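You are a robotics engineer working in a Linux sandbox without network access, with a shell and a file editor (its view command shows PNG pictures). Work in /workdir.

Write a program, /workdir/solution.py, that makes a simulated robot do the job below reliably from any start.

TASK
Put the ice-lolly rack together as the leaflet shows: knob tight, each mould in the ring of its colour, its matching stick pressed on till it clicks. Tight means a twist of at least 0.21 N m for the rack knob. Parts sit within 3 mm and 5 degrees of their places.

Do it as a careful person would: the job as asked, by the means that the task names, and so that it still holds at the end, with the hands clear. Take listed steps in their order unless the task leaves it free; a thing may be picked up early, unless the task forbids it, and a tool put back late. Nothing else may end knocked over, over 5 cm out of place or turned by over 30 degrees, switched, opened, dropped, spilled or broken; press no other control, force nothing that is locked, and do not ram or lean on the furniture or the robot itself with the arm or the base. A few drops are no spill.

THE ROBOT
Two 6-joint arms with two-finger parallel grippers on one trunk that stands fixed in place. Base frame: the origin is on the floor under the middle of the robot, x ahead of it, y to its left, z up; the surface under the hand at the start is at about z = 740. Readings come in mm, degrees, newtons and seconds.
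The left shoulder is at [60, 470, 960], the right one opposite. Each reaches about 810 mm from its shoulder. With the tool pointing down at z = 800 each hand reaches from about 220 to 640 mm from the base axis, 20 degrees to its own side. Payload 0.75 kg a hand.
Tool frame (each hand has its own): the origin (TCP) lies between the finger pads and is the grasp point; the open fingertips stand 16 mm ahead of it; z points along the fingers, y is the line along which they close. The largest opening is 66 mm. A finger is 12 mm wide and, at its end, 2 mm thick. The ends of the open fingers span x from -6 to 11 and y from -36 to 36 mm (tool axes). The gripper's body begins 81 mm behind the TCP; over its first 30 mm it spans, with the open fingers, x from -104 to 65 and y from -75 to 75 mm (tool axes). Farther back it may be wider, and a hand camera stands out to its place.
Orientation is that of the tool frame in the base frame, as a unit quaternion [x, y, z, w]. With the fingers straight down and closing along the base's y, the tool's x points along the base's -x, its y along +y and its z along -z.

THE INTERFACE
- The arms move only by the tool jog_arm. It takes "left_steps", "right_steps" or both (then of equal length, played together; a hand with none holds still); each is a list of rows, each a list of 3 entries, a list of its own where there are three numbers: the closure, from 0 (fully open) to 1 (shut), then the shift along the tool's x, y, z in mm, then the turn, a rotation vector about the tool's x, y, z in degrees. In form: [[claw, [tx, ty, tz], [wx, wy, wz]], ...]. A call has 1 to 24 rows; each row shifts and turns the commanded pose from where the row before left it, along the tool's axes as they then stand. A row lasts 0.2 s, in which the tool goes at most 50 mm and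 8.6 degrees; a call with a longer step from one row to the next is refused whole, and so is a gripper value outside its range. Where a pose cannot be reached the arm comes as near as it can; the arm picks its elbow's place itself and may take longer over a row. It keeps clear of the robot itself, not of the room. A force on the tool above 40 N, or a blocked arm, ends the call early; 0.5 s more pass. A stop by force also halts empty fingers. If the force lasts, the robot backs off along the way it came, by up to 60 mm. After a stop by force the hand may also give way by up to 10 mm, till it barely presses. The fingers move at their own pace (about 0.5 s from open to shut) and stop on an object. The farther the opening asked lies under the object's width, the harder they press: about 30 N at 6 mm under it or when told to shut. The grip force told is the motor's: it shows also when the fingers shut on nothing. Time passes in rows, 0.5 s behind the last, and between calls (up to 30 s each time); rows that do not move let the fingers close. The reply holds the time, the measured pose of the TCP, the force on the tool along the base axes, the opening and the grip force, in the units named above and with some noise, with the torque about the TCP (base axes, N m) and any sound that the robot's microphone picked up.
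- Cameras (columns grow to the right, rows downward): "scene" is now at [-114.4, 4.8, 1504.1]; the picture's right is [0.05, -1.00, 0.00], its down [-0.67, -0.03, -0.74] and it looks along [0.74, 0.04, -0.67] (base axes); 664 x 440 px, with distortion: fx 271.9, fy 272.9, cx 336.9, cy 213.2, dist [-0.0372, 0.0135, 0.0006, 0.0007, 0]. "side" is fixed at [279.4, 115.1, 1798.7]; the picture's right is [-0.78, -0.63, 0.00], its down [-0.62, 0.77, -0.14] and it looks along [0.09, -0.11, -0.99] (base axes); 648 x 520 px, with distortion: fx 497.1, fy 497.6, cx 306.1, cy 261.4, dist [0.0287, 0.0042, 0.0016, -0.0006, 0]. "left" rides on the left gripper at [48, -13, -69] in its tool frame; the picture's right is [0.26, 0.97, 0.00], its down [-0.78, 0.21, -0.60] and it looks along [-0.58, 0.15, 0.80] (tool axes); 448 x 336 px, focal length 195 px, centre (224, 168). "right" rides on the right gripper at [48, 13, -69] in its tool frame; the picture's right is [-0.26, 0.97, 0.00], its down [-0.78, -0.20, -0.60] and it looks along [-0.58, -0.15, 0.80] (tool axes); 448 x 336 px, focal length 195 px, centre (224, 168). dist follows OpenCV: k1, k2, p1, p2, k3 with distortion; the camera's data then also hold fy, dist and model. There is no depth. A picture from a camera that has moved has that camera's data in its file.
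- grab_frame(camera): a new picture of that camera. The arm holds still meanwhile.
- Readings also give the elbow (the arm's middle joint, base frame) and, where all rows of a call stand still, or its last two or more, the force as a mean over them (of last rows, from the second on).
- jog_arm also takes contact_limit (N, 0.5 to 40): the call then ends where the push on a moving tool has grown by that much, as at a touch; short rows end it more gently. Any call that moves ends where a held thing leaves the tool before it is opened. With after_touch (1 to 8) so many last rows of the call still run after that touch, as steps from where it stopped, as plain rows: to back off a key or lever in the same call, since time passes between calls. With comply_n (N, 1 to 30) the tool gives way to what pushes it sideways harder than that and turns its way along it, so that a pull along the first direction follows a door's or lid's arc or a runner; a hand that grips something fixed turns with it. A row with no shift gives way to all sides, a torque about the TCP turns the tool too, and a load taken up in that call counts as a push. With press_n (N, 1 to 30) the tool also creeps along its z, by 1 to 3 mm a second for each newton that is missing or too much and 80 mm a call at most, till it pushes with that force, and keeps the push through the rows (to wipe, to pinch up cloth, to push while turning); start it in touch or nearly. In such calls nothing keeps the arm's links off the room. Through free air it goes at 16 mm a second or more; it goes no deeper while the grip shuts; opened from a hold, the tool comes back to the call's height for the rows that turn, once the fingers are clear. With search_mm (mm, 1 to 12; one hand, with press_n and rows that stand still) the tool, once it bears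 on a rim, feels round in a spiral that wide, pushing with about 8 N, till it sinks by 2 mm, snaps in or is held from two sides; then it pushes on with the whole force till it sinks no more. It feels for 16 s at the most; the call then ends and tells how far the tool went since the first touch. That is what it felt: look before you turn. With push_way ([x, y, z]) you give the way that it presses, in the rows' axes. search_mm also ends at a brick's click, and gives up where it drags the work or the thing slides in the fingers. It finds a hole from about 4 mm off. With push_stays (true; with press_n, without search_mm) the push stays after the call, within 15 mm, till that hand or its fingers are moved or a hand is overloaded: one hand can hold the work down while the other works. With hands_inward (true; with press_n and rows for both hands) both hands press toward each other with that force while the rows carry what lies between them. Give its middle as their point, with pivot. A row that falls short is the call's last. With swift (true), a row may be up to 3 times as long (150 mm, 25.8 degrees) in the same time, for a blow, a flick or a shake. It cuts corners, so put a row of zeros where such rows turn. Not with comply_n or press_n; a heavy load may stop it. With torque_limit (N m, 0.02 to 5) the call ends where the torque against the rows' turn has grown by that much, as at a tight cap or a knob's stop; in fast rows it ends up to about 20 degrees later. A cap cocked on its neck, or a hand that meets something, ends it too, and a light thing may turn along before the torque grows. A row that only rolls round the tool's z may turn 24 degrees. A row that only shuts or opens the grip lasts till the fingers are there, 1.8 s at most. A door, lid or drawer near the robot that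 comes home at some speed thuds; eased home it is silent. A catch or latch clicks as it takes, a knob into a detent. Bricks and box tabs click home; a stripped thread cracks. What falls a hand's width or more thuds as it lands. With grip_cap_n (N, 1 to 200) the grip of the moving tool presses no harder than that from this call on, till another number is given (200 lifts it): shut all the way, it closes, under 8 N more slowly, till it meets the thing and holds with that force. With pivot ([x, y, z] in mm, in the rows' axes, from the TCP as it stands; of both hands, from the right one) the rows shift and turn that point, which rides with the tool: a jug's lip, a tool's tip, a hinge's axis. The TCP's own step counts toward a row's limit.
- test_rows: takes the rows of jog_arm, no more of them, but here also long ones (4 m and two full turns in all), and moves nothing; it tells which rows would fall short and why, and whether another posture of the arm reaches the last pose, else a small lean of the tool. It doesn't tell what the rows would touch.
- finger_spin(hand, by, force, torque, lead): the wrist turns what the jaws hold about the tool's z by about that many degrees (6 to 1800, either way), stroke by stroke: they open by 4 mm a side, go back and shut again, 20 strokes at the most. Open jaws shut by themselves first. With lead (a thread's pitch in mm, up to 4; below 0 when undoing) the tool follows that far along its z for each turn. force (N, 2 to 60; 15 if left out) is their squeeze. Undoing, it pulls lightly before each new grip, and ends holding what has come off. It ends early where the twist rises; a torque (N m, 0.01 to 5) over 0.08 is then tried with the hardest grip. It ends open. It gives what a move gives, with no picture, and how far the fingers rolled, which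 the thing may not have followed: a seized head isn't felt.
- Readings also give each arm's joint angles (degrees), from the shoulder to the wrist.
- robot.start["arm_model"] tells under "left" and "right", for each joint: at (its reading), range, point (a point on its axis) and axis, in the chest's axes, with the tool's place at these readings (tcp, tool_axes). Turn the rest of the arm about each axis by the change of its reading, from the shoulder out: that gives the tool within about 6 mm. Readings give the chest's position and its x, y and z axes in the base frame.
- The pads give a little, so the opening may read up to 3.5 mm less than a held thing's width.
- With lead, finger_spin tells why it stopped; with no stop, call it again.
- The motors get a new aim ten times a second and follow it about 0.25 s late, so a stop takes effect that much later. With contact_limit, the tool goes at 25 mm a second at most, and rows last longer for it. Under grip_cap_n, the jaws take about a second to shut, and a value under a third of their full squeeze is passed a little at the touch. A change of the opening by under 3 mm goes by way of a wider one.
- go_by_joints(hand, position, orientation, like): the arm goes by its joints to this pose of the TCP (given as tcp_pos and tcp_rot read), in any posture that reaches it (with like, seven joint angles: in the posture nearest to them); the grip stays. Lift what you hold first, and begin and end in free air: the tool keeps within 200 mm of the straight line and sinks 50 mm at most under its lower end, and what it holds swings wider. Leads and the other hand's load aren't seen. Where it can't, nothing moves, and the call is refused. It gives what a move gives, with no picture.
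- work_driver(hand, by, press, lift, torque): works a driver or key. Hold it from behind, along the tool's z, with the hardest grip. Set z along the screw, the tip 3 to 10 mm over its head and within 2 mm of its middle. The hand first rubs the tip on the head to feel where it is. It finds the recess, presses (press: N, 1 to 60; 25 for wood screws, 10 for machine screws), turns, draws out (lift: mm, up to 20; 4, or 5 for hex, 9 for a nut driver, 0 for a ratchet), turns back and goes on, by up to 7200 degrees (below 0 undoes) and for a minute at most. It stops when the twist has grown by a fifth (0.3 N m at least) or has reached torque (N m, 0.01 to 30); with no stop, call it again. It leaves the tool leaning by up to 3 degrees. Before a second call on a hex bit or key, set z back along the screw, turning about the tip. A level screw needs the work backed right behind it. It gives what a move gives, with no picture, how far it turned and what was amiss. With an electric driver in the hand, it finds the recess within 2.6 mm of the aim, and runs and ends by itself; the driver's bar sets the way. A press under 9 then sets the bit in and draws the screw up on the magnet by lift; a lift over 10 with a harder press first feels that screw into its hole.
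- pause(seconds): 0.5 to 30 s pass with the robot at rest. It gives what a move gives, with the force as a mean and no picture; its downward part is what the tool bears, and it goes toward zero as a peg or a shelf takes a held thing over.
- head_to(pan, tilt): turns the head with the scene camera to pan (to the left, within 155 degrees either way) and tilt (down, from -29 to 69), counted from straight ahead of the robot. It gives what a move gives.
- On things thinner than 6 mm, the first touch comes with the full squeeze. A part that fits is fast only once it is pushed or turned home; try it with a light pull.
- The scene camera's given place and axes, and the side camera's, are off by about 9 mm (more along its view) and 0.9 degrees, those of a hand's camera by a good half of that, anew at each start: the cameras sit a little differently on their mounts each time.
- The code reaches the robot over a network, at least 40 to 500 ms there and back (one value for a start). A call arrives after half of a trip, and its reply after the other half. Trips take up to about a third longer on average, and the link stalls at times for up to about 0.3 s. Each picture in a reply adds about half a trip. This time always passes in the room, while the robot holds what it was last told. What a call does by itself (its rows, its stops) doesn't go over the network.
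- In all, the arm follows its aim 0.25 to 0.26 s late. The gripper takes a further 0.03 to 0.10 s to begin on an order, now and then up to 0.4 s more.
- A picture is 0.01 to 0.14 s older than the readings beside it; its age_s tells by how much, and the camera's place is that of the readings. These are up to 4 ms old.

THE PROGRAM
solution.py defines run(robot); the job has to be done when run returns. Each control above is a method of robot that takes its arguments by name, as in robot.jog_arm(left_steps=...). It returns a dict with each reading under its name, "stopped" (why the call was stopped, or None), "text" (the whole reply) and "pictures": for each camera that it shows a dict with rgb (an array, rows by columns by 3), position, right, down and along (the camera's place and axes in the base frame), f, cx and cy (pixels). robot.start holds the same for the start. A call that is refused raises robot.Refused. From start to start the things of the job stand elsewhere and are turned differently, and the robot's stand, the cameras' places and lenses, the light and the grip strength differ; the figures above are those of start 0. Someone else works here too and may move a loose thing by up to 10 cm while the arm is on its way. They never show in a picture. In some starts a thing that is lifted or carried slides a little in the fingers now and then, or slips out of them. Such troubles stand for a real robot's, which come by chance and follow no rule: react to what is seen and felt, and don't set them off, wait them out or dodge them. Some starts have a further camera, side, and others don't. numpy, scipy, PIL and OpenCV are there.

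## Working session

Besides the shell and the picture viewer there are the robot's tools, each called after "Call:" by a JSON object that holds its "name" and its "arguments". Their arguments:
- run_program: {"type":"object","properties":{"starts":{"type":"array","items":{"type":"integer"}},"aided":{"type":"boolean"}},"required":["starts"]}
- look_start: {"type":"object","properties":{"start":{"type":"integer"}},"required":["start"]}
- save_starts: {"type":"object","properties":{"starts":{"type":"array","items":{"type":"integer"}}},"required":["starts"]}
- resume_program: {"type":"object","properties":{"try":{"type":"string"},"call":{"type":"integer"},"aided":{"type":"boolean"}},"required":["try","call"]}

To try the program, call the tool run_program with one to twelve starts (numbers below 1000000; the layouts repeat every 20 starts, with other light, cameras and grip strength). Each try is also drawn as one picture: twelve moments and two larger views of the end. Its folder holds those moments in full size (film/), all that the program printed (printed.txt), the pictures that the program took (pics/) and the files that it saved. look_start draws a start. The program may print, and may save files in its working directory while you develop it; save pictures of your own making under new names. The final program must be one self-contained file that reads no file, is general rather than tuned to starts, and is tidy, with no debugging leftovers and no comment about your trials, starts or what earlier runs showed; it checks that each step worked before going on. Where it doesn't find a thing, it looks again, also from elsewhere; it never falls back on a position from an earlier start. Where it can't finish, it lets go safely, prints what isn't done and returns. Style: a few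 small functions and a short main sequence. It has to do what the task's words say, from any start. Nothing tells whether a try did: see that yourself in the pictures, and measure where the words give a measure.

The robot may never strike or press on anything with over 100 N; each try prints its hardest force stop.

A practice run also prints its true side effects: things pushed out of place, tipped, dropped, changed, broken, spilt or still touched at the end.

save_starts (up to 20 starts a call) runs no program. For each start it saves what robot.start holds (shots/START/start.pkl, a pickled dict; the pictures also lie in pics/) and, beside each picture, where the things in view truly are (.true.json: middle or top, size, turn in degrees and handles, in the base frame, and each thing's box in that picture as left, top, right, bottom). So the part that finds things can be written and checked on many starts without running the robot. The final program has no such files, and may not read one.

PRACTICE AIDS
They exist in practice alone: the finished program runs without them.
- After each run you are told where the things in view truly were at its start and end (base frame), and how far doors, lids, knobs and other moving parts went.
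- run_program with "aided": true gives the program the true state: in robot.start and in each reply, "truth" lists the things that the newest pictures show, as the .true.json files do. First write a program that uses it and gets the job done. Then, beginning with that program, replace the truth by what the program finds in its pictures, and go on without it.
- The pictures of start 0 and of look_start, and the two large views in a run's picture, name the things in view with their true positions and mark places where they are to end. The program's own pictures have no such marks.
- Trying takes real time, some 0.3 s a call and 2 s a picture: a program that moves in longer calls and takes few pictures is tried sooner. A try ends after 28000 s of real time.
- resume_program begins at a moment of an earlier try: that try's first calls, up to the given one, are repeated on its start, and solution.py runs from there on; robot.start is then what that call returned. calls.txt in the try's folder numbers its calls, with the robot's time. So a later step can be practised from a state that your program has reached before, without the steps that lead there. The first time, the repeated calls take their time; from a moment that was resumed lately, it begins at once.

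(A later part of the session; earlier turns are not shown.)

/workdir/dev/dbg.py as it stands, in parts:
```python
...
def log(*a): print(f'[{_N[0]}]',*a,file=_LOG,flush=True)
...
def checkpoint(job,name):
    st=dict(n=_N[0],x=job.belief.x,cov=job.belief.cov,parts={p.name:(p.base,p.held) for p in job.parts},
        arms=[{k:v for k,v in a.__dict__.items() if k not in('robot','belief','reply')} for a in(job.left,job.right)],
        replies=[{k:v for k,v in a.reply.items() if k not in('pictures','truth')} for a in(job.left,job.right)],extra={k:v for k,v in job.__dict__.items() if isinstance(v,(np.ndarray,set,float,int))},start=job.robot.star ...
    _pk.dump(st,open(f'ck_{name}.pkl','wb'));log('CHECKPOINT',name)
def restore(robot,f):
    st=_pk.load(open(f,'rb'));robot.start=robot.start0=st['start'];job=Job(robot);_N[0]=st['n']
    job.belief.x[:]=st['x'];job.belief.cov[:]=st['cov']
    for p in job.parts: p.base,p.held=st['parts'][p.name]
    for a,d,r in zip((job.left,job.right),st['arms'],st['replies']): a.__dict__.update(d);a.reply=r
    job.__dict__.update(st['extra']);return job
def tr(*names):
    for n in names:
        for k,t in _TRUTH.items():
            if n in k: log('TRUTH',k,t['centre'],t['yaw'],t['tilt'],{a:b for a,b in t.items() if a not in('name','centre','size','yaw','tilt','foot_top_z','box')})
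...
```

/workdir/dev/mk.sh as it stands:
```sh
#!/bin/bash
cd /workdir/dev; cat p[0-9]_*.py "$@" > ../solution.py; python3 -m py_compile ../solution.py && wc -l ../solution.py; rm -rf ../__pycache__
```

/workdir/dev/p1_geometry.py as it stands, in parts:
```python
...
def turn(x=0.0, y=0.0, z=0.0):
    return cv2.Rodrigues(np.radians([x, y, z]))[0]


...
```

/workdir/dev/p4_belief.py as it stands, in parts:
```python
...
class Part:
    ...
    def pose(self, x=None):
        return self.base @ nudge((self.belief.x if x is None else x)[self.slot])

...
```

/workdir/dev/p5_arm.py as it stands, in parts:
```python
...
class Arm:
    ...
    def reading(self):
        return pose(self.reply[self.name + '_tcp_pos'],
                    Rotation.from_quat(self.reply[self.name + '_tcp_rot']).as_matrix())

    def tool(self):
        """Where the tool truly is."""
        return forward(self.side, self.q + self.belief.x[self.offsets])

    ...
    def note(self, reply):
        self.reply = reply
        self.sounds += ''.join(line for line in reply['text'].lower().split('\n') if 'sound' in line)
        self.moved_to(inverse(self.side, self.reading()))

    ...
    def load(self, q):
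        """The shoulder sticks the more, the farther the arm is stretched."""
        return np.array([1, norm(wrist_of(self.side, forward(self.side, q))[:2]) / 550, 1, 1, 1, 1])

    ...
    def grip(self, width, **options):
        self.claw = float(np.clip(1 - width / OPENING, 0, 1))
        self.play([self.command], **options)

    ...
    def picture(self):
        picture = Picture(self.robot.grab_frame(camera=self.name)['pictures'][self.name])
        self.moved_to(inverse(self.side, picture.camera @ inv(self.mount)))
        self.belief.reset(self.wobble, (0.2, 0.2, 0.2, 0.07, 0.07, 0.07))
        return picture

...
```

View /workdir/runs/008_start0/film.png

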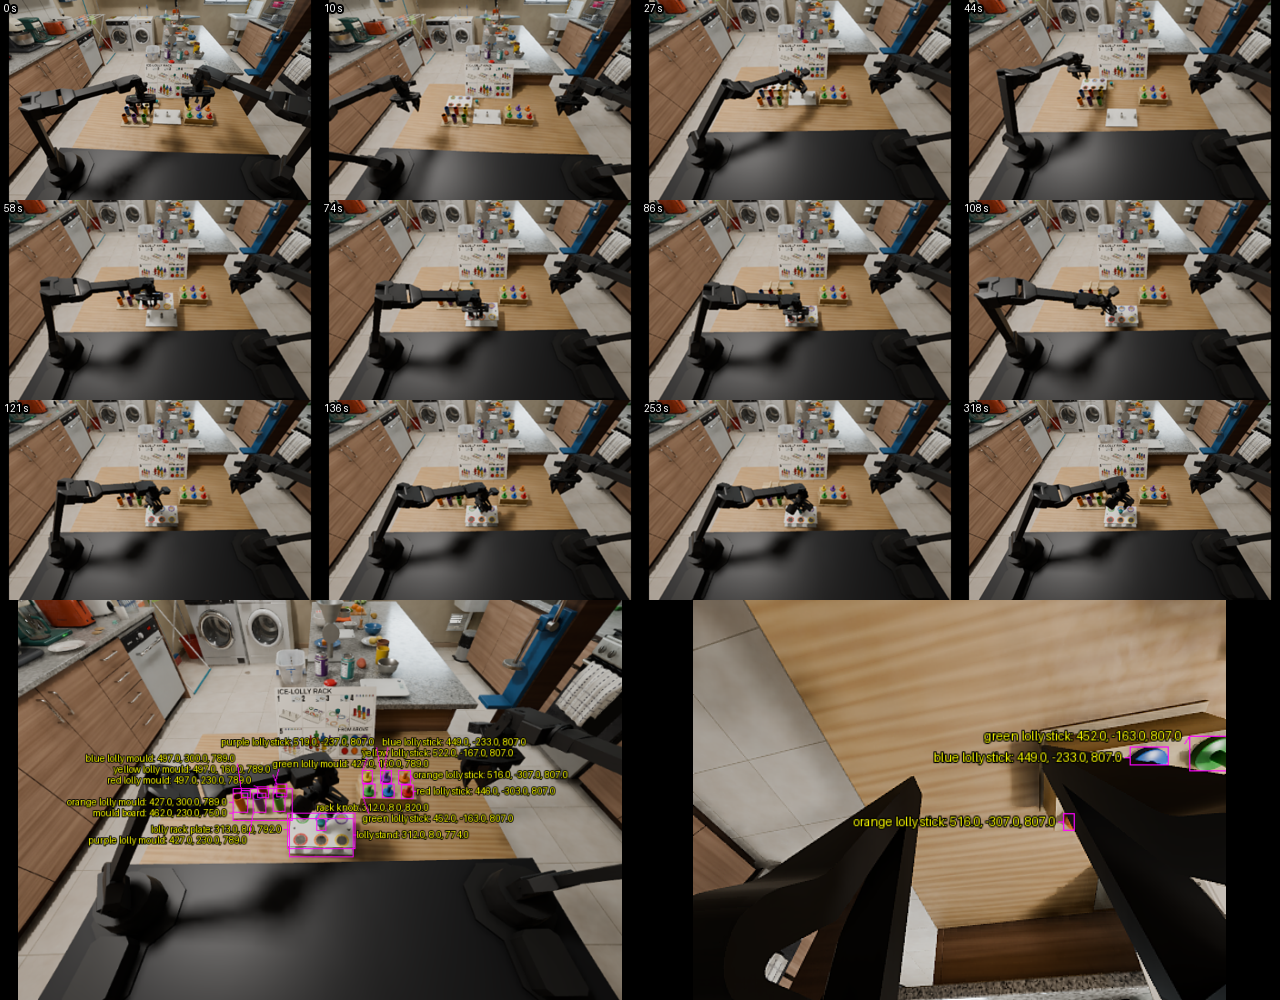

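```bash
cd /workdir/runs; sed -n '/CHECKPOINT plate/,$p' 008_start6/log.txt | cut -c1-250 | grep -v "move" ; echo; sed -n '/CHECKPOINT plate/,$p' 008_start10/log.txt | cut -c1-250 | grep -v "move"; grep -h "move" 008_start10/log.txt | head -12| cut -c1-200
```

```text
[58] CHECKPOINT plate
[60] fit knob 0.79 d[ 11.2 -13.3  -2.6] at[670.4 119.4 786. ];
[62] fit knob 0.69 d[ 0.7 -0.3 -0.4] at[671.3 118.9 786. ];
[64] fit knob 0.50 d[0.  0.  0.4] at[671.1 119.  786. ];
[66] fit knob 0.40 d[0.  0.3 0.5] at[671.  119.2 786. ];
[66] TRUTH rack knob [667.0, 120.0, 767.0] 178.0 0 {}
[67] l grip (0,) 24.4 32.8 [671.1 117.8 777.2]
[69] fit knob* 0.06 d[-0.3  0.6 -1. ] at[-3.6  0.9 -7.2][-36.    0.3 -44.6];
[69] TRUTH rack knob [666.0, 121.0, 796.0] 178.0 0 {}
[72] fit knob* 0.36 d[-0.5 -0.7  1.1] at[-5.5  0.  -8.2][-35.9   0.8 -44.7]; plate 0.87 d[-0.9  0.1  1.3] at[320.   -1.9 795.1][ 0.  -0.  -2.8];
[74] fit knob* 0.46 d[ 0.1  0.1 -0. ] at[-5.5  0.1 -8.1][-35.8   0.8 -44.7]; plate 0.94 d[-0.2  0.1 -0.2] at[320.   -2.  795.1][ 0.  -0.  -2.8];
[77] fit knob* 0.50 d[-0.1  0.2 -0.1] at[-5.3  0.2 -8.2][-35.4   0.9 -45. ]; plate 0.94 d[ 0.2  0.  -0.1] at[320.   -2.  795.1][ 0.  -0.  -2.9];
[77] TRUTH rack knob [318.0, 44.0, 814.0] 178.0 1 {}
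[78] l grip (52,) 52.5 0.1 [321.7  42.6 822.7]
[79] CHECKPOINT knob
[81] fit knob 0.60 d[-0.1 -0.5  0.5] at[321.8  43.4 833.1]; plate 0.94 d[ 0.6 -1.1  0.7] at[320.1  -2.1 795.1][ 0.  -0.  -2.9];
[81] TRUTH rack knob [318.0, 43.0, 814.0] 178.0 0 {}
[83] fit knob 0.58 d[ 0.2 -0.2  0.1] at[321.8  43.4 833.1]; plate 0.96 d[ 0.3 -0.1  0.2] at[320.2  -2.1 795.1][ 0.  -0.  -2.9];
[85] fit knob 0.65 d[-0.3  0.  -0.5] at[321.8  43.4 833. ]; plate 0.93 d[-0.4  0.  -0.5] at[320.2  -2.1 795.1][ 0.   0.  -2.9];
[86] l grip (0,) 26.3 33.4 [322.6  44.5 829.3]
[88] fit knob* 0.57 d[ 0.2  1.3 -1.1] at[ 0.5 -0.4 -2.7][ -0.1   0.1 -57.3]; plate 0.83 d[-0.  -0.2  0.1] at[320.2  -2.1 795.1][ 0.   0.  -2.9];
[88] TRUTH rack knob [320.0, 44.0, 848.0] 178.0 0 {}
[90] fit knob* 0.65 d[ 0.2 -0.  -0.3] at[ 0.4 -0.3 -2.4][ -0.1   0.1 -57.3]; plate 0.83 d[ 0.1  0.  -0. ] at[320.2  -2.1 795.1][ 0.   0.  -2.9];
[95] fit knob* 0.62 d[ 0.1  0.  -0.1] at[ 0.4 -0.3 -2.4][ -0.1   0.  -57.3]; plate 0.88 d[ 0.3 -0.  -0. ] at[320.2  -2.2 795.1][ 0.   0.  -2.8];
[95] TRUTH rack knob [317.0, -2.0, 829.0] 179.0 0 {}
[95] TRUTH lolly stand [317.0, -3.0, 774.0] -93.0 0 {}
[95] CHECKPOINT over
[97] fit knob* 0.59 d[ 0.   0.  -0.1] at[ 0.4 -0.3 -2.4][ -0.1  -0.1 -57.3]; plate 0.90 d[ 0.1  0.1 -0.2] at[320.2  -2.2 795.1][ 0.   0.  -2.8];
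[97] TRUTH rack knob [319.0, -1.0, 827.0] 178.0 1 {}
[99] fit knob* 0.56 d[ 0.  -0.  -0.1] at[ 0.4 -0.3 -2.4][  0.   -0.1 -57.3]; plate 0.91 d[ 0.   0.  -0.1] at[320.2  -2.2 795.1][ 0.   0.  -2.8];
[99] TRUTH rack knob [320.0, -2.0, 827.0] 178.0 1 {}
[101] fit knob* 0.62 d[-0.   0.1 -0. ] at[ 0.5 -0.3 -2.4][  0.   -0.2 -57.3]; plate 0.90 d[ 0.   0.2 -0.1] at[320.2  -2.2 795.1][ 0.   0.  -2.8];
[101] TRUTH rack knob [320.0, -3.0, 827.0] 179.0 1 {}
[103] fit knob* 0.57 d[-0.  0.  0.] at[ 0.5 -0.3 -2.4][  0.   -0.2 -57.3]; plate 0.88 d[0.  0.2 0. ] at[320.2  -2.2 795.1][ 0.   0.  -2.8];
[103] TRUTH rack knob [321.0, -5.0, 827.0] 179.0 5 {}
[103] CHECKPOINT on
[104] finger_spin {'hand': 'left', 'by': 720, 'force': 15, 'torque': 0.26, 'lead': 1.25} the grip shut on nothing ['fingers rolled: 150.0', 'strokes: 2', 'stopped: the grip shut on nothing']
[104] [307.   -3.3 842.6] [  61.8   43.7   64.2    1.4   73.8 -175.3] [-0.29, -0.15, -0.01] 164.3
[105] TRUTH rack knob [272.0, 8.0, 771.0] 83.0 180 {}
[105] TRUTH lolly stand [317.0, -3.0, 774.0] -93.0 0 {}
[106] finger_spin {'hand': 'left', 'by': 720, 'force': 15, 'torque': 0.26, 'lead': 1.25} the jaws are shut, and hold nothing ['fingers rolled: 0.0', 'strokes: 0', 'stopped: the jaws are shut, and hold nothing']
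[106] [307.   -3.3 842.6] [  61.8   43.7   64.2    1.4   73.8 -175.3] [-0.25, -0.13, 0.03] 166.5
[107] TRUTH rack knob [272.0, 8.0, 771.0] 83.0 180 {}
[107] TRUTH lolly stand [317.0, -3.0, 774.0] -93.0 0 {}
[108] finger_spin {'hand': 'left', 'by': 720, 'force': 15, 'torque': 0.26, 'lead': 1.25} the jaws are shut, and hold nothing ['fingers rolled: 0.0', 'strokes: 0', 'stopped: the jaws are shut, and hold nothing']
[108] [307.1  -3.3 842.6] [  61.8   43.7   64.2    1.4   73.8 -175.3] [-0.23, -0.16, 0.04] 168.8
[109] TRUTH rack knob [272.0, 8.0, 771.0] 83.0 180 {}
[109] TRUTH lolly stand [317.0, -3.0, 774.0] -93.0 0 {}
[110] finger_spin {'hand': 'left', 'by': 720, 'force': 15, 'torque': 0.26, 'lead': 1.25} the jaws are shut, and hold nothing ['fingers rolled: 0.0', 'strokes: 0', 'stopped: the jaws are shut, and hold nothing']
[110] [307.   -3.2 842.4] [  61.8   43.7   64.2    1.4   73.8 -175.3] [0.09, 0.07, -0.02] 171.2
[111] TRUTH rack knob [272.0, 8.0, 771.0] 83.0 180 {}
[111] TRUTH lolly stand [317.0, -3.0, 774.0] -93.0 0 {}

[58] CHECKPOINT plate
[60] fit knob 0.83 d[ 19.7 -19.3  -2. ] at[630.4  41.4 786. ];
[62] fit knob 0.54 d[ 0.4 -0.1 -0.2] at[630.8  41.1 786. ];
[64] fit knob 0.46 d[-0.  -0.7 -0.1] at[631.1  40.8 786. ];
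[66] fit knob 0.12 d[0.1 0.  0. ] at[631.1  40.8 786. ];
[66] TRUTH rack knob [627.0, 35.0, 767.0] 180.0 0 {}
[67] l grip (0,) 26.2 33.5 [632.   39.6 780.1]
[69] fit knob* 0.00 d[-0.1 -0.6  0.8] at[-3.4 -0.3 -5.8][-37.    0.4 -43.7];
[69] TRUTH rack knob [624.0, 36.0, 791.0] 180.0 1 {}
[72] fit knob* 0.50 d[0.2 0.1 0.8] at[-3.2  0.3 -5.9][-36.7   0.1 -44. ]; plate 0.86 d[-2.4  0.7  1.4] at[318.1  -6.9 795.1][ 0.   0.  -2.7];
[74] fit knob* 0.50 d[-0. -0.  0.] at[-3.2  0.3 -5.9][-36.7   0.1 -44. ]; plate 0.85 d[-0.2 -0.1 -0.1] at[318.1  -6.9 795.1][ 0.   0.  -2.7];
[77] fit knob* 0.54 d[0. 0. 0.] at[-3.2  0.3 -5.9][-36.6   0.1 -44.1]; plate 0.83 d[ 0.2  0.3 -0.1] at[318.1  -6.9 795.1][ 0.   0.  -2.7];
[77] TRUTH rack knob [315.0, 35.0, 814.0] 180.0 0 {}
[78] l grip (52,) 52.2 0.0 [320.4  37.1 825.5]
[79] CHECKPOINT knob
[81] fit knob 0.65 d[ 0.  -0.7 -0. ] at[319.5  37.8 833.1]; plate 0.97 d[ 1.1 -0.5  0. ] at[318.3  -7.  795.1][ 0.   0.  -2.7];
[81] TRUTH rack knob [315.0, 35.0, 814.0] 180.0 0 {}
[83] fit knob 0.54 d[ 0.2  0.1 -0.3] at[319.5  37.8 833.1]; plate 0.94 d[ 0.2  0.1 -0.3] at[318.3  -7.  795.1][ 0.   0.  -2.7];
[85] fit knob 0.52 d[-0.2  0.2  0.1] at[319.5  37.8 833. ]; plate 0.91 d[-0.2  0.1  0.2] at[318.3  -7.  795.1][ 0.   0.  -2.7];
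[86] l grip (0,) 26.2 33.0 [319.2  38.7 828.8]
[88] fit knob* 0.55 d[ 0.7 -0.8 -1.1] at[-1.9 -0.  -3.1][  0.7   0.3 -57.3]; plate 0.79 d[ 0.1 -0.2  0.2] at[318.3  -7.  795.1][ 0.   0.  -2.7];
[88] TRUTH rack knob [316.0, 34.0, 849.0] -180.0 0 {}
[90] fit knob* 0.56 d[ 0.2 -0.2 -0.5] at[-2.2  0.1 -2.7][  0.8   0.3 -57.3]; plate 0.85 d[-0.  -0.1 -0.1] at[318.3  -7.1 795.1][ 0.   0.  -2.7];
[95] fit knob* 0.58 d[ 0.  -0.1 -0.2] at[-2.3  0.  -2.5][  0.9   0.3 -57.3]; plate 0.91 d[ 0.   0.2 -0.1] at[318.3  -7.1 795.1][ 0.   0.  -2.7];
[95] TRUTH rack knob [313.0, -11.0, 832.0] -179.0 0 {}
[95] TRUTH lolly stand [313.0, -9.0, 774.0] -93.0 0 {}
[95] CHECKPOINT over
[97] fit knob* 0.63 d[-0.  -0.  -0.2] at[-2.3  0.  -2.4][  0.9   0.2 -57.3]; plate 0.90 d[-0.1  0.1 -0.2] at[318.3  -7.1 795.1][ 0.   0.  -2.7];
[97] TRUTH rack knob [313.0, -9.0, 829.0] -179.0 1 {}
[99] fit knob* 0.67 d[ 0.2 -0.2 -0.2] at[-2.5  0.  -2.2][  0.9  -0.1 -57.3]; plate 0.91 d[ 0.2 -0.1  0. ] at[318.4  -7.1 795.1][ 0.   0.  -2.7];
[99] TRUTH rack knob [314.0, -9.0, 824.0] -179.0 0 {}
[101] fit knob* 0.73 d[ 0.1 -0.1 -0.1] at[-2.6  0.  -2. ][  0.9  -0.3 -57.3]; plate 0.95 d[0.2 0.  0.1] at[318.4  -7.1 795.1][ 0.   0.  -2.7];
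[101] TRUTH rack knob [313.0, -9.0, 821.0] -179.0 0 {}
[103] fit knob* 0.77 d[ 0.1 -0.1 -0.1] at[-2.7  0.  -1.9][  0.8  -0.4 -57.3]; plate 0.95 d[ 0.1 -0.1  0. ] at[318.4  -7.1 795.1][ 0.   0.  -2.7];
[103] TRUTH rack knob [313.0, -9.0, 821.0] -179.0 0 {}
[103] CHECKPOINT on
[104] finger_spin {'hand': 'left', 'by': 720, 'force': 15, 'torque': 0.26, 'lead': 1.25} the arm has no room for the strokes ['fingers rolled: 153.0', 'strokes: 5', 'stopped: the arm has no room for the strokes']
[104] [316.2  -4.2 838.1] [  61.9   45.5   61.5    0.6   74.3 -149.5] [-0.13, 0.0, 0.01] 161.8
[105] TRUTH rack knob [312.0, -7.0, 821.0] 30.0 0 {}
[105] TRUTH lolly stand [312.0, -7.0, 774.0] -94.0 0 {}
[106] finger_spin {'hand': 'left', 'by': 720, 'force': 15, 'torque': 0.26, 'lead': 1.25} None ['fingers rolled: 54.0', 'strokes: 3']
[106] [316.   -6.  812.4] [  62.4   47.7   62.6   -0.4   70.9 -164.6] [0.16, 0.21, 0.02] 228.0
[107] TRUTH rack knob [310.0, -7.0, 821.0] -22.0 0 {}
[107] TRUTH lolly stand [310.0, -7.0, 774.0] -95.0 0 {}
[108] finger_spin {'hand': 'left', 'by': 720, 'force': 15, 'torque': 0.26, 'lead': 1.25} the arm has no room for the strokes ['fingers rolled: 3.0', 'strokes: 3', 'stopped: the arm has no room for the strokes']
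[108] [315.2  -5.5 814.1] [  62.9   47.7   62.3   -1.6   71.7 -175.3] [0.25, 0.2, 0.09] 253.3
[109] TRUTH rack knob [309.0, -8.0, 821.0] -22.0 0 {}
[109] TRUTH lolly stand [309.0, -8.0, 774.0] -94.0 0 {}
[110] finger_spin {'hand': 'left', 'by': 720, 'force': 15, 'torque': 0.26, 'lead': 1.25} the arm has no room for the strokes ['fingers rolled: 3.0', 'strokes: 3', 'stopped: the arm has no room for the strokes']
[110] [313.8  -5.  811.7] [  63.4   47.7   62.7   -2.7   71.3 -175.4] [0.19, 0.22, 0.03] 276.2
[111] TRUTH rack knob [307.0, -7.0, 821.0] -23.0 0 {}
[111] TRUTH lolly stand [307.0, -7.0, 774.0] -94.0 0 {}
[112] jog_arm {} None ['left hand out of reach, approached as far as the arm can: row 1 (row 1: joint 6 at its end (1 is at the shoulder); short by 13.0 mm and 1.0 degrees)']
[15] l move [378.  21. 942.] err [0.2 0.1 0.3] [ 0.3  0.1 -0.1] way ++--+- e [0.16, -0.43, -0.69, -0.14, -0.2, -0.08] F [-11.4, 16.3, -3.8] w 52.0 t 22.5
[17] l move [417.7 -48.9 892. ] err [-1.  -0.6 -2.1] [-0.1  0.  -0.1] way ++--++ e [0.08, -0.28, -1.4, -0.19, 0.5, 0.07] F [-15.2, 26.2, -3.7] w 52.0 t 24.8
[19] l move [469.4 -61.4 842. ] err [ 0.3 -0.   1.8] [-0.5 -0.2  0.3] way -+-+-- e [-0.14, 0.31, -2.2, 0.24, 0.61, -0.5] F [-14.7, 18.2, 2.4] w 52.0 t 27.1
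[21] l move [469.2 -61.1 777. ] err [ 0.3  1.  -3. ] [ 0.6  0.2 -0.2] way -+---- e [-0.09, -0.6, -0.66, -0.08, -0.72, -0.05] F [-16.2, 22.2, 3.8] w 52.0 t 29.3
[23] l move [316.   -0.5 773.9] err [-4.4 -5.4  1. ] [-0.4 -0.2 -0.7] way --+--+ e [-0.8, -2.45, 0.28, -0.02, -0.12, -0.03] F [4.4, -17.8, -8.3] w 20.7 t 35.4
[24] l move [311.7  -5.8 774.9] err [-0.1  0.2  0.1] [-0.1 -0.1 -0. ] way --+--+ e [-0.12, -2.23, -0.31, -0.0, -0.03, -0.03] F [4.9, -11.4, -7.9] w 20.7 t 36.3
[26] l move [275.  30. 902.] err [ 0.  -2.2  3.9] [-0.6  0.  -0.1] way +--+++ e [0.12, -2.11, -1.02, -0.09, 0.26, 0.33] F [-0.2, 2.5, -8.2] w 51.5 t 39.7
[28] l move [534. 236. 913.] err [ 0.  -0.8  1.7] [-0.2 -0.4 -0.3] way -+--++ e [-0.2, -0.02, -1.38, -0.14, 0.59, 0.42] F [-17.0, 8.5, -3.4] w 51.5 t 44.1
[30] l move [586.4 218.1 818. ] err [-0.6  0.1 -0.1] [ 0.1  0.1 -0.1] way -+-++- e [-0.21, -0.16, -1.26, 0.08, 0.27, -0.1] F [-23.1, 10.8, 1.1] w 51.5 t 46.6
[32] l move [587.8 217.6 798. ] err [-0.3  1.2 -1.4] [-0.1  0.   0.2] way -+++-+ e [-0.06, -0.02, -0.65, -0.05, 0.16, 0.32] F [0.3, -1.1, 4.4] w 51.5 t 48.2
[33] l move [587.8 217.6 779. ] err [-1.6  0.9 -2.6] [0.1 0.2 0.3] way +++--+ e [0.13, -0.06, -0.94, -0.15, 0.24, 0.08] F [-5.0, 2.8, 3.6] w 51.5 t 49.5
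[35] l move [585.9 218.3 795.8] err [-1.   0.7 -2.9] [0.2 0.2 0. ] way +---+- e [0.1, -2.9, -1.46, -0.01, 0.41, -0.24] F [-1.1, -0.5, -8.2] w 30.8 t 52.4
```

View /workdir/runs/008_start10/film.png

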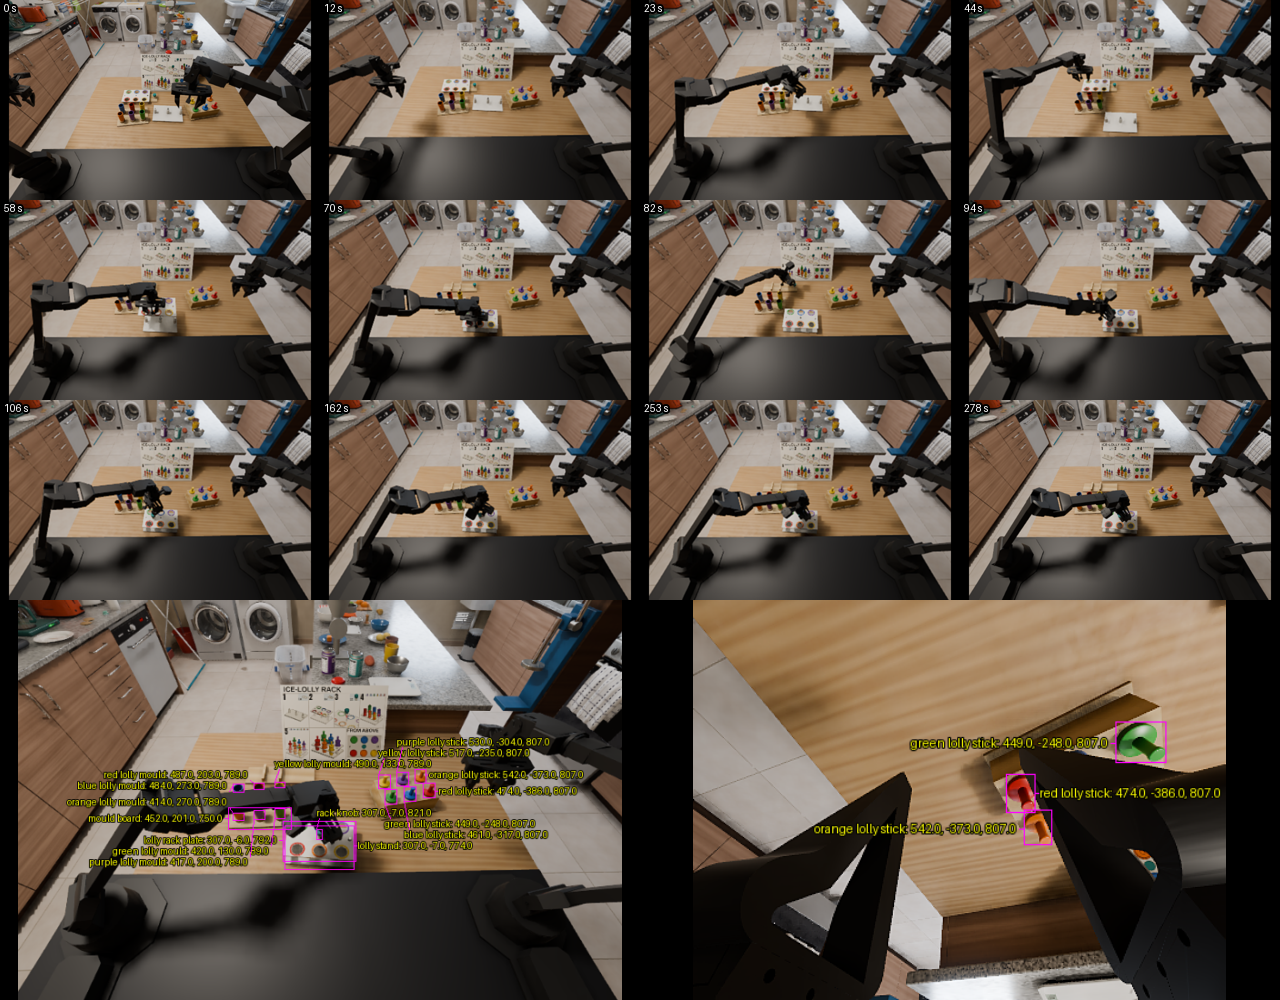

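```bash
cd /workdir; sed -n '108,120p' runs/008_start0/calls.txt | cut -c1-150; python3 - <<'E'
import pickle,json,glob
s=pickle.load(open('shots/0/start.pkl','rb'));print([ (k,v['range']) if isinstance(v,dict) and 'range' in v else k for k,v in s['arm_model']['left'].items()]);print(str(s['arm_model']['left'])[:900])
for i in range(20):
    T={}
    for f in glob.glob(f'shots/{i}/pics/*.true.json'):
        for t in json.load(open(f))['things']: T[t['name']]=t
    g=lambda n:(T[n]['centre'][:2],T[n]['yaw']) if n in T else None
    print(i,g('lolly stand'),g('mould board'),g('stick block'),g('lolly rack plate'),g('rack knob'),[k for k in T if not k.startswith(('red','ora','yel','gre','blu','pur','lolly','rack','mould','stick'))])
E
cd dev; cat > e7.py <<'E'

def roll(arm,angle,step,drop=0,**k):
    n=int(np.ceil(abs(angle)/step));rows=[[arm.claw,[0,0,drop/n],[0,0,angle/n]]]*n
    arm.note(arm.robot.jog_arm(left_steps=rows,**k));arm.command=arm.command@pose((0,0,drop),turn(z=angle))
    o=arm.reply;log('roll',angle,o['stopped'],'q',arm.q,'tool',arm.tool()[:3,3],'F',o['left_wrist_force'],'T',o['left_ft_torque'],'w',o['left_grip_width'],o['clock'])
def run(robot):
    j=restore(robot,'/workdir/runs/008_start0/ck_on.pkl');arm=j.left
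    log(arm.q);roll(arm,140,20);arm.picture();tr('knob','stand')
    for i in range(9):
        arm.grip(40);roll(arm,-280,24);arm.grip(0);roll(arm,280,20,1,torque_limit=0.15);arm.picture();tr('knob','stand')
        if arm.reply['stopped']: break
    checkpoint(j,'x')
E
./mk.sh e7.py dbg.py
```

```text
108 135.0 s grab_frame
109 136.3 s jog_arm
110 136.4 s grab_frame
111 137.7 s jog_arm
112 137.8 s grab_frame
113 139.1 s jog_arm
114 139.2 s grab_frame
115 168.9 s finger_spin
116 169.0 s grab_frame
117 202.6 s finger_spin
118 202.7 s grab_frame
119 252.7 s finger_spin
120 252.8 s grab_frame
['at', 'range', 'point', 'axis', 'slides', 'tcp', 'tool_axes']
{'at': [51.58, 15.8, 0.0, 82.67, 0.05, 82.28, 51.48], 'range': [[-175.0, 175.0], [-104.0, 70.0], [0.0, 0.0], [2.0, 178.0], [-175.0, 175.0], [-105.0, 126.0], [-175.0, 175.0]], 'point': [[60.0, 470.0, -48.0], [60.0, 470.0, 0.0], [60.0, 470.0, 0.0], [146.4, 361.1, 272.5], [269.3, 206.1, 243.0], [330.7, 128.6, 228.3], [329.8, 129.6, 123.6]], 'axis': [[0.0, 0.0, -1.0], [0.7835, 0.6214, 0.0], [0.0, 0.0, 0.0], [0.7835, 0.6214, 0.0], [-0.6146, 0.775, 0.1472], [0.7834, 0.6215, -0.0008], [0.0087, -0.0097, 0.9999]], 'slides': [False, False, False, False, False, False, False], 'tcp': [329.1, 130.6, 28.6], 'tool_axes': [[-1.0, 0.0008, 0.0079], [0.0009, 1.0, 0.0097], [-0.0079, 0.0097, -0.9999]]}
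0 ([490.0, -4.0], -91.0) ([462.0, 230.0], -90.0) None ([627.0, 230.0], -90.0) ([627.0, 85.0], 180.0) []
1 ([458.0, -8.0], -86.0) ([462.0, 230.0], -90.0) None ([627.0, 230.0], -90.0) ([627.0, 85.0], 180.0) []
2 ([477.0, -15.0], -97.0) ([468.0, 232.0], -91.0) None ([627.0, 230.0], -90.0) ([627.0, 85.0], 180.0) []
3 ([468.0, -9.0], -98.0) None ([481.0, -276.0], -88.0) ([627.0, 230.0], -90.0) ([627.0, 85.0], 180.0) []
4 ([477.0, -16.0], -97.0) None ([469.0, -254.0], -93.0) ([627.0, 230.0], -90.0) ([627.0, 85.0], 180.0) []
5 ([493.0, -18.0], -88.0) None ([470.0, -249.0], -93.0) ([627.0, 230.0], -90.0) ([627.0, 85.0], 180.0) []
6 ([527.0, 22.0], -88.0) None ([543.0, -219.0], -99.0) ([671.0, 265.0], -92.0) ([667.0, 120.0], 178.0) []
7 ([459.0, -12.0], -88.0) ([462.0, 230.0], -90.0) None ([619.0, 218.0], -89.0) ([622.0, 73.0], -179.0) []
8 ([489.0, -4.0], -89.0) ([451.0, 233.0], -91.0) None ([627.0, 230.0], -90.0) ([627.0, 85.0], 180.0) []
9 ([463.0, -27.0], -90.0) None ([477.0, -267.0], -94.0) ([627.0, 230.0], -90.0) ([627.0, 85.0], 180.0) []
10 ([469.0, -62.0], -93.0) None ([496.0, -311.0], -80.0) ([627.0, 180.0], -90.0) ([627.0, 35.0], 180.0) []
11 ([478.0, -31.0], -88.0) None ([486.0, -290.0], -98.0) ([624.0, 223.0], -91.0) ([620.0, 78.0], 179.0) []
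12 ([480.0, -9.0], -88.0) None ([476.0, -283.0], -90.0) ([627.0, 230.0], -90.0) ([627.0, 85.0], 180.0) []
13 ([453.0, -10.0], -84.0) ([461.0, 236.0], -87.0) None ([627.0, 230.0], -90.0) ([627.0, 85.0], 180.0) []
14 ([462.0, 3.0], -89.0) None ([484.0, -281.0], -92.0) ([627.0, 230.0], -90.0) ([627.0, 85.0], 180.0) []
15 ([460.0, -1.0], -91.0) None ([484.0, -309.0], -93.0) ([627.0, 230.0], -90.0) ([627.0, 85.0], 180.0) []
16 ([472.0, -30.0], -88.0) None ([468.0, -266.0], -91.0) ([627.0, 230.0], -90.0) ([627.0, 85.0], 180.0) []
17 ([492.0, -18.0], -88.0) ([462.0, 230.0], -90.0) None ([627.0, 230.0], -90.0) ([627.0, 85.0], 180.0) []
18 ([471.0, -6.0], -93.0) None ([473.0, -280.0], -96.0) ([627.0, 230.0], -90.0) ([627.0, 85.0], 180.0) []
19 ([458.0, -17.0], -92.0) ([462.0, 230.0], -90.0) None ([627.0, 230.0], -90.0) ([627.0, 85.0], 180.0) []
697 ../solution.py
```

Call:
{"name": "resume_program", "arguments": {"try": "008_start0", "call": 114, "aided": true}}

```text
start 0: the program ran to its end; ended at 215 s after 42 calls; force stops 0; side effects: wj knob is still touched; picture: runs/009_start0/film.png
truly, at the start (base frame, mm): lolly stand middle [490.0, -4.0, 774.0], turned -91.0 degrees; lolly rack plate middle [627.0, 230.0, 770.0], turned -90.0 degrees; red lolly mould middle [497.0, 230.0, 789.0], turned 180.0 degrees; orange lolly mould middle [427.0, 300.0, 789.0], turned 180.0 degrees; yellow lolly mould middle [497.0, 160.0, 789.0], turned 180.0 degrees; green lolly mould middle [427.0, 160.0, 789.0], turned 180.0 degrees; blue lolly mould middle [497.0, 300.0, 789.0], turned 180.0 degrees; purple lolly mould middle [427.0, 230.0, 789.0], turned 180.0 degrees; rack knob middle [627.0, 85.0, 767.0], turned 180.0 degrees; red lolly stick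 middle [446.0, -303.0, 807.0], turned 177.0 degrees; orange lolly stick middle [516.0, -307.0, 807.0], turned 177.0 degrees; yellow lolly stick middle [522.0, -167.0, 807.0], turned 177.0 degrees; green lolly stick middle [452.0, -163.0, 807.0], turned 177.0 degrees; blue lolly stick middle [449.0, -233.0, 807.0], turned 177.0 degrees; purple lolly stick middle [519.0, -237.0, 807.0], turned 177.0 degrees; mould board middle [462.0, 230.0, 750.0], turned -90.0 degrees
truly, at the end (base frame, mm): lolly stand middle [313.0, 2.0, 774.0], turned -83.0 degrees; lolly rack plate middle [313.0, 1.0, 792.0], turned -82.0 degrees; red lolly mould middle [497.0, 230.0, 789.0], turned 180.0 degrees; orange lolly mould middle [427.0, 300.0, 789.0], turned 180.0 degrees; yellow lolly mould middle [497.0, 160.0, 789.0], turned 180.0 degrees; green lolly mould middle [427.0, 160.0, 789.0], turned 180.0 degrees; blue lolly mould middle [497.0, 300.0, 789.0], turned 180.0 degrees; purple lolly mould middle [427.0, 230.0, 789.0], turned 180.0 degrees; rack knob middle [313.0, 2.0, 814.0], turned 165.0 degrees; red lolly stick middle [446.0, -303.0, 807.0], turned 177.0 degrees; orange lolly stick middle [516.0, -307.0, 807.0], turned 177.0 degrees; yellow lolly stick middle [522.0, -167.0, 807.0], turned 177.0 degrees; green lolly stick middle [452.0, -163.0, 807.0], turned 177.0 degrees; blue lolly stick middle [449.0, -233.0, 807.0], turned 177.0 degrees; purple lolly stick middle [519.0, -237.0, 807.0], turned 177.0 degrees; mould board middle [462.0, 230.0, 750.0], turned -90.0 degrees
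```

```bash
cd /workdir/runs; ls; cat 009_start0/log.txt | cut -c1-250
```

```text
002_start0
003_start0
004_start0
004_start12
004_start8
005_start0
006_start0
007_start0
008_start0
008_start10
008_start6
009_start0
[114] [62.2 45.1 63.4 -4.5 72.4  3.9]
[115] roll 140 None q [  62.3   44.8   64.1   -4.3   72.6 -134.8] tool [318.5  -2.  836.9] F [-0.8, 4.1, 14.2] T [-0.25, -0.06, 0.1] w 26.3 141.3
[116] TRUTH rack knob [317.0, 3.0, 821.0] 41.0 0 {}
[116] TRUTH lolly stand [317.0, 3.0, 774.0] -91.0 0 {}
[117] l grip (40,) 40.3 0.0 [318.4  -3.9 832.8]
[118] roll -280 None q [ 62.3  45.5  64.1  -4.1  71.7 143.8] tool [318.4  -3.3 830. ] F [0.2, 0.3, 3.1] T [0.25, 0.19, 0.05] w 40.3 145.6
[119] l grip (0,) 24.9 30.3 [319.   -3.1 829.7]
[120] roll 280 None q [  62.2   45.6   64.2   -4.5   71.5 -134.9] tool [320.5  -2.4 828.6] F [5.2, -8.4, 7.4] T [0.58, 0.15, 0.1] w 24.9 150.1
[121] TRUTH rack knob [316.0, 3.0, 820.0] 122.0 0 {}
[121] TRUTH lolly stand [316.0, 3.0, 774.0] -92.0 0 {}
[122] l grip (40,) 39.8 0.0 [319.4  -3.4 828.2]
[123] roll -280 None q [ 62.2  45.8  64.1  -4.   71.7 143.9] tool [318.6  -2.8 827.9] F [-1.6, 5.1, 2.1] T [-0.07, -0.12, -0.11] w 39.8 154.5
[124] l grip (0,) 24.4 29.7 [319.1  -3.  827.5]
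[125] roll 280 None q [  62.2   45.8   64.2   -4.4   71.5 -135.1] tool [319.7  -2.2 826.5] F [1.3, -3.4, 2.9] T [0.77, -0.13, 0.04] w 24.4 161.0
[126] TRUTH rack knob [316.0, 3.0, 819.0] -157.0 0 {}
[126] TRUTH lolly stand [316.0, 3.0, 774.0] -92.0 0 {}
[127] l grip (40,) 39.5 0.1 [318.9  -2.7 826.6]
[128] roll -280 None q [ 62.4  45.9  64.3  -4.3  71.6 143.7] tool [317.8  -2.1 825.6] F [-3.3, 6.8, 1.6] T [-0.07, 0.06, 0.03] w 39.5 165.4
[129] l grip (0,) 24.1 29.9 [318.7  -2.  825.6]
[130] roll 280 None q [  62.3   46.    64.3   -4.3   71.4 -135.2] tool [318.8  -2.1 824.6] F [-3.7, 9.3, 0.9] T [-0.17, -0.27, 0.01] w 24.1 170.8
[131] TRUTH rack knob [316.0, 3.0, 818.0] -76.0 0 {}
[131] TRUTH lolly stand [316.0, 3.0, 774.0] -92.0 0 {}
[132] l grip (40,) 40.3 0.1 [318.5  -2.2 824.4]
[133] roll -280 None q [ 62.3  45.8  64.7  -4.1  71.  143.4] tool [318.   -2.4 824.2] F [-1.3, 2.0, 1.4] T [-0.11, -0.05, -0.01] w 40.3 175.1
[134] l grip (0,) 24.1 30.3 [318.4  -2.4 824.2]
[135] roll 280 None q [  62.3   46.1   64.5   -4.3   71.1 -135.1] tool [319.   -2.1 823.1] F [0.0, -0.2, 2.8] T [0.5, 0.03, 0.12] w 24.1 179.5
[136] TRUTH rack knob [316.0, 3.0, 817.0] 5.0 0 {}
[136] TRUTH lolly stand [316.0, 3.0, 774.0] -92.0 0 {}
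[137] l grip (40,) 40.0 0.1 [318.7  -2.2 822.9]
[138] roll -280 None q [ 62.3  46.   64.6  -4.1  70.9 143.5] tool [318.1  -2.3 822.6] F [0.4, -0.9, 1.8] T [0.07, 0.07, -0.02] w 40.0 183.8
[139] l grip (0,) 23.8 30.0 [318.3  -2.2 822.5]
[140] roll 280 None q [  62.3   46.1   64.7   -4.3   70.8 -135.2] tool [318.9  -1.7 821.6] F [-1.3, 2.2, 1.3] T [0.56, -0.02, 0.08] w 23.8 190.1
[141] TRUTH rack knob [316.0, 3.0, 816.0] 86.0 0 {}
[141] TRUTH lolly stand [316.0, 3.0, 774.0] -92.0 0 {}
[142] l grip (40,) 39.8 0.1 [318.8  -1.8 821.5]
[143] roll -280 None q [ 62.3  46.1  64.7  -4.1  70.6 143.5] tool [318.2  -2.5 821. ] F [1.1, -1.5, 1.2] T [0.06, 0.04, 0.0] w 39.8 194.3
[144] l grip (0,) 23.8 29.8 [318.1  -2.5 820.9]
[145] roll 280 None q [  62.2   46.2   64.8   -4.2   70.7 -135.2] tool [318.6  -1.7 820. ] F [-1.6, 2.2, 2.8] T [0.55, 0.04, 0.05] w 23.8 198.8
[146] TRUTH rack knob [315.0, 3.0, 815.0] 167.0 0 {}
[146] TRUTH lolly stand [315.0, 3.0, 774.0] -92.0 0 {}
[147] l grip (40,) 39.8 0.1 [318.6  -1.8 819.9]
[148] roll -280 None q [ 62.3  46.2  64.8  -4.1  70.6 143.2] tool [318.1  -2.2 820.2] F [-4.6, 9.6, 0.4] T [-0.28, -0.17, -0.06] w 39.8 202.9
[149] l grip (0,) 23.8 29.9 [317.9  -2.2 820.1]
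[150] roll 280 None q [  62.3   46.4   64.6   -4.3   70.6 -135.1] tool [318.7  -2.4 819.1] F [2.5, -5.5, 4.8] T [0.65, 0.08, 0.09] w 23.8 207.8
[151] TRUTH rack knob [315.0, 3.0, 814.0] -112.0 0 {}
[151] TRUTH lolly stand [315.0, 3.0, 774.0] -92.0 0 {}
[152] l grip (40,) 39.8 0.0 [319.   -2.8 818.7]
[153] roll -280 None q [ 62.3  46.5  64.8  -4.1  70.4 143.3] tool [318.2  -2.5 817.9] F [1.2, -1.7, 1.6] T [0.12, 0.11, 0.02] w 39.8 211.9
[154] l grip (0,) 23.5 30.3 [318.1  -2.5 817.8]
[155] jog_arm {'torque_limit': 0.15} stopped in row 7 (left hand): the torque grew by the amount asked; the commanded pose is now the measured one ['stopped in row 7 (left hand): the torque grew by the amount asked; the commanded pose is now the meas
[155] roll 280 stopped in row 7 (left hand): the torque grew by the amount asked; the commanded pose is now the measured one q [62.5 46.5 64.9 -4.  70.3 55.9] tool [315.8  -3.4 817.2] F [0.1, -1.7, -0.8] T [-0.33, -0.09, -0.32] w 23.2 214.8
[156] TRUTH rack knob [313.0, 2.0, 814.0] 165.0 0 {}
[156] TRUTH lolly stand [313.0, 2.0, 774.0] -83.0 0 {}
[156] CHECKPOINT x
```

```bash
cd /workdir/dev; cat > e8.py <<'E'

def roll(arm,angle,step,drop=0,still=3,**k):
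    n=int(np.ceil(abs(angle)/step));rows=[[arm.claw,[0,0,drop/n],[0,0,angle/n]]]*n+[[arm.claw,[0,0,0],[0,0,0]]]*still
    arm.note(arm.robot.jog_arm(left_steps=rows,**k));arm.command=arm.command@pose((0,0,drop),turn(z=angle))
    o=arm.reply;log('roll',angle,o['stopped'],'q',arm.q,'tool',arm.tool()[:3,3],'F',o['left_wrist_force'],'T',o['left_ft_torque'],'w',o['left_grip_width'],o['clock'])
def run(robot):
    j=restore(robot,'/workdir/runs/009_start0/ck_x.pkl');arm=j.left;arm.command=arm.reading()
    for i in range(10):
        roll(arm,3,1.5);arm.picture();tr('knob','stand')
    for i in range(14):
        roll(arm,3,1.5,press_n=15,push_stays=True);arm.picture();tr('knob','stand')
E
./mk.sh e8.py dbg.py; tail -3 ../runs/009_start0/calls.txt
```

```text
696 ../solution.py
154 213.0 s jog_arm
155 214.8 s jog_arm
156 215.0 s grab_frame
```

Call:
{"name": "resume_program", "arguments": {"try": "009_start0", "call": 156, "aided": true}}

```text
start 0: the program ran to its end; ended at 260 s after 48 calls; force stops 0; side effects: wj knob is still touched; picture: runs/010_start0/film.png
truly, at the start (base frame, mm): lolly stand middle [490.0, -4.0, 774.0], turned -91.0 degrees; lolly rack plate middle [627.0, 230.0, 770.0], turned -90.0 degrees; red lolly mould middle [497.0, 230.0, 789.0], turned 180.0 degrees; orange lolly mould middle [427.0, 300.0, 789.0], turned 180.0 degrees; yellow lolly mould middle [497.0, 160.0, 789.0], turned 180.0 degrees; green lolly mould middle [427.0, 160.0, 789.0], turned 180.0 degrees; blue lolly mould middle [497.0, 300.0, 789.0], turned 180.0 degrees; purple lolly mould middle [427.0, 230.0, 789.0], turned 180.0 degrees; rack knob middle [627.0, 85.0, 767.0], turned 180.0 degrees; red lolly stick middle [446.0, -303.0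, 807.0], turned 177.0 degrees; orange lolly stick middle [516.0, -307.0, 807.0], turned 177.0 degrees; yellow lolly stick middle [522.0, -167.0, 807.0], turned 177.0 degrees; green lolly stick middle [452.0, -163.0, 807.0], turned 177.0 degrees; blue lolly stick middle [449.0, -233.0, 807.0], turned 177.0 degrees; purple lolly stick middle [519.0, -237.0, 807.0], turned 177.0 degrees; mould board middle [462.0, 230.0, 750.0], turned -90.0 degrees
truly, at the end (base frame, mm): lolly stand middle [317.0, 2.0, 774.0], turned -102.0 degrees; lolly rack plate middle [317.0, 2.0, 792.0], turned -102.0 degrees; red lolly mould middle [497.0, 230.0, 789.0], turned 180.0 degrees; orange lolly mould middle [427.0, 300.0, 789.0], turned 180.0 degrees; yellow lolly mould middle [497.0, 160.0, 789.0], turned 180.0 degrees; green lolly mould middle [427.0, 160.0, 789.0], turned 180.0 degrees; blue lolly mould middle [497.0, 300.0, 789.0], turned 180.0 degrees; purple lolly mould middle [427.0, 230.0, 789.0], turned 180.0 degrees; rack knob middle [317.0, 2.0, 814.0], turned 134.0 degrees; red lolly stick middle [446.0, -303.0, 807.0], turned 177.0 degrees; orange lolly stick middle [516.0, -307.0, 807.0], turned 177.0 degrees; yellow lolly stick middle [522.0, -167.0, 807.0], turned 177.0 degrees; green lolly stick middle [452.0, -163.0, 807.0], turned 177.0 degrees; blue lolly stick middle [449.0, -233.0, 807.0], turned 177.0 degrees; purple lolly stick middle [519.0, -237.0, 807.0], turned 177.0 degrees; mould board middle [462.0, 230.0, 750.0], turned -90.0 degrees
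```

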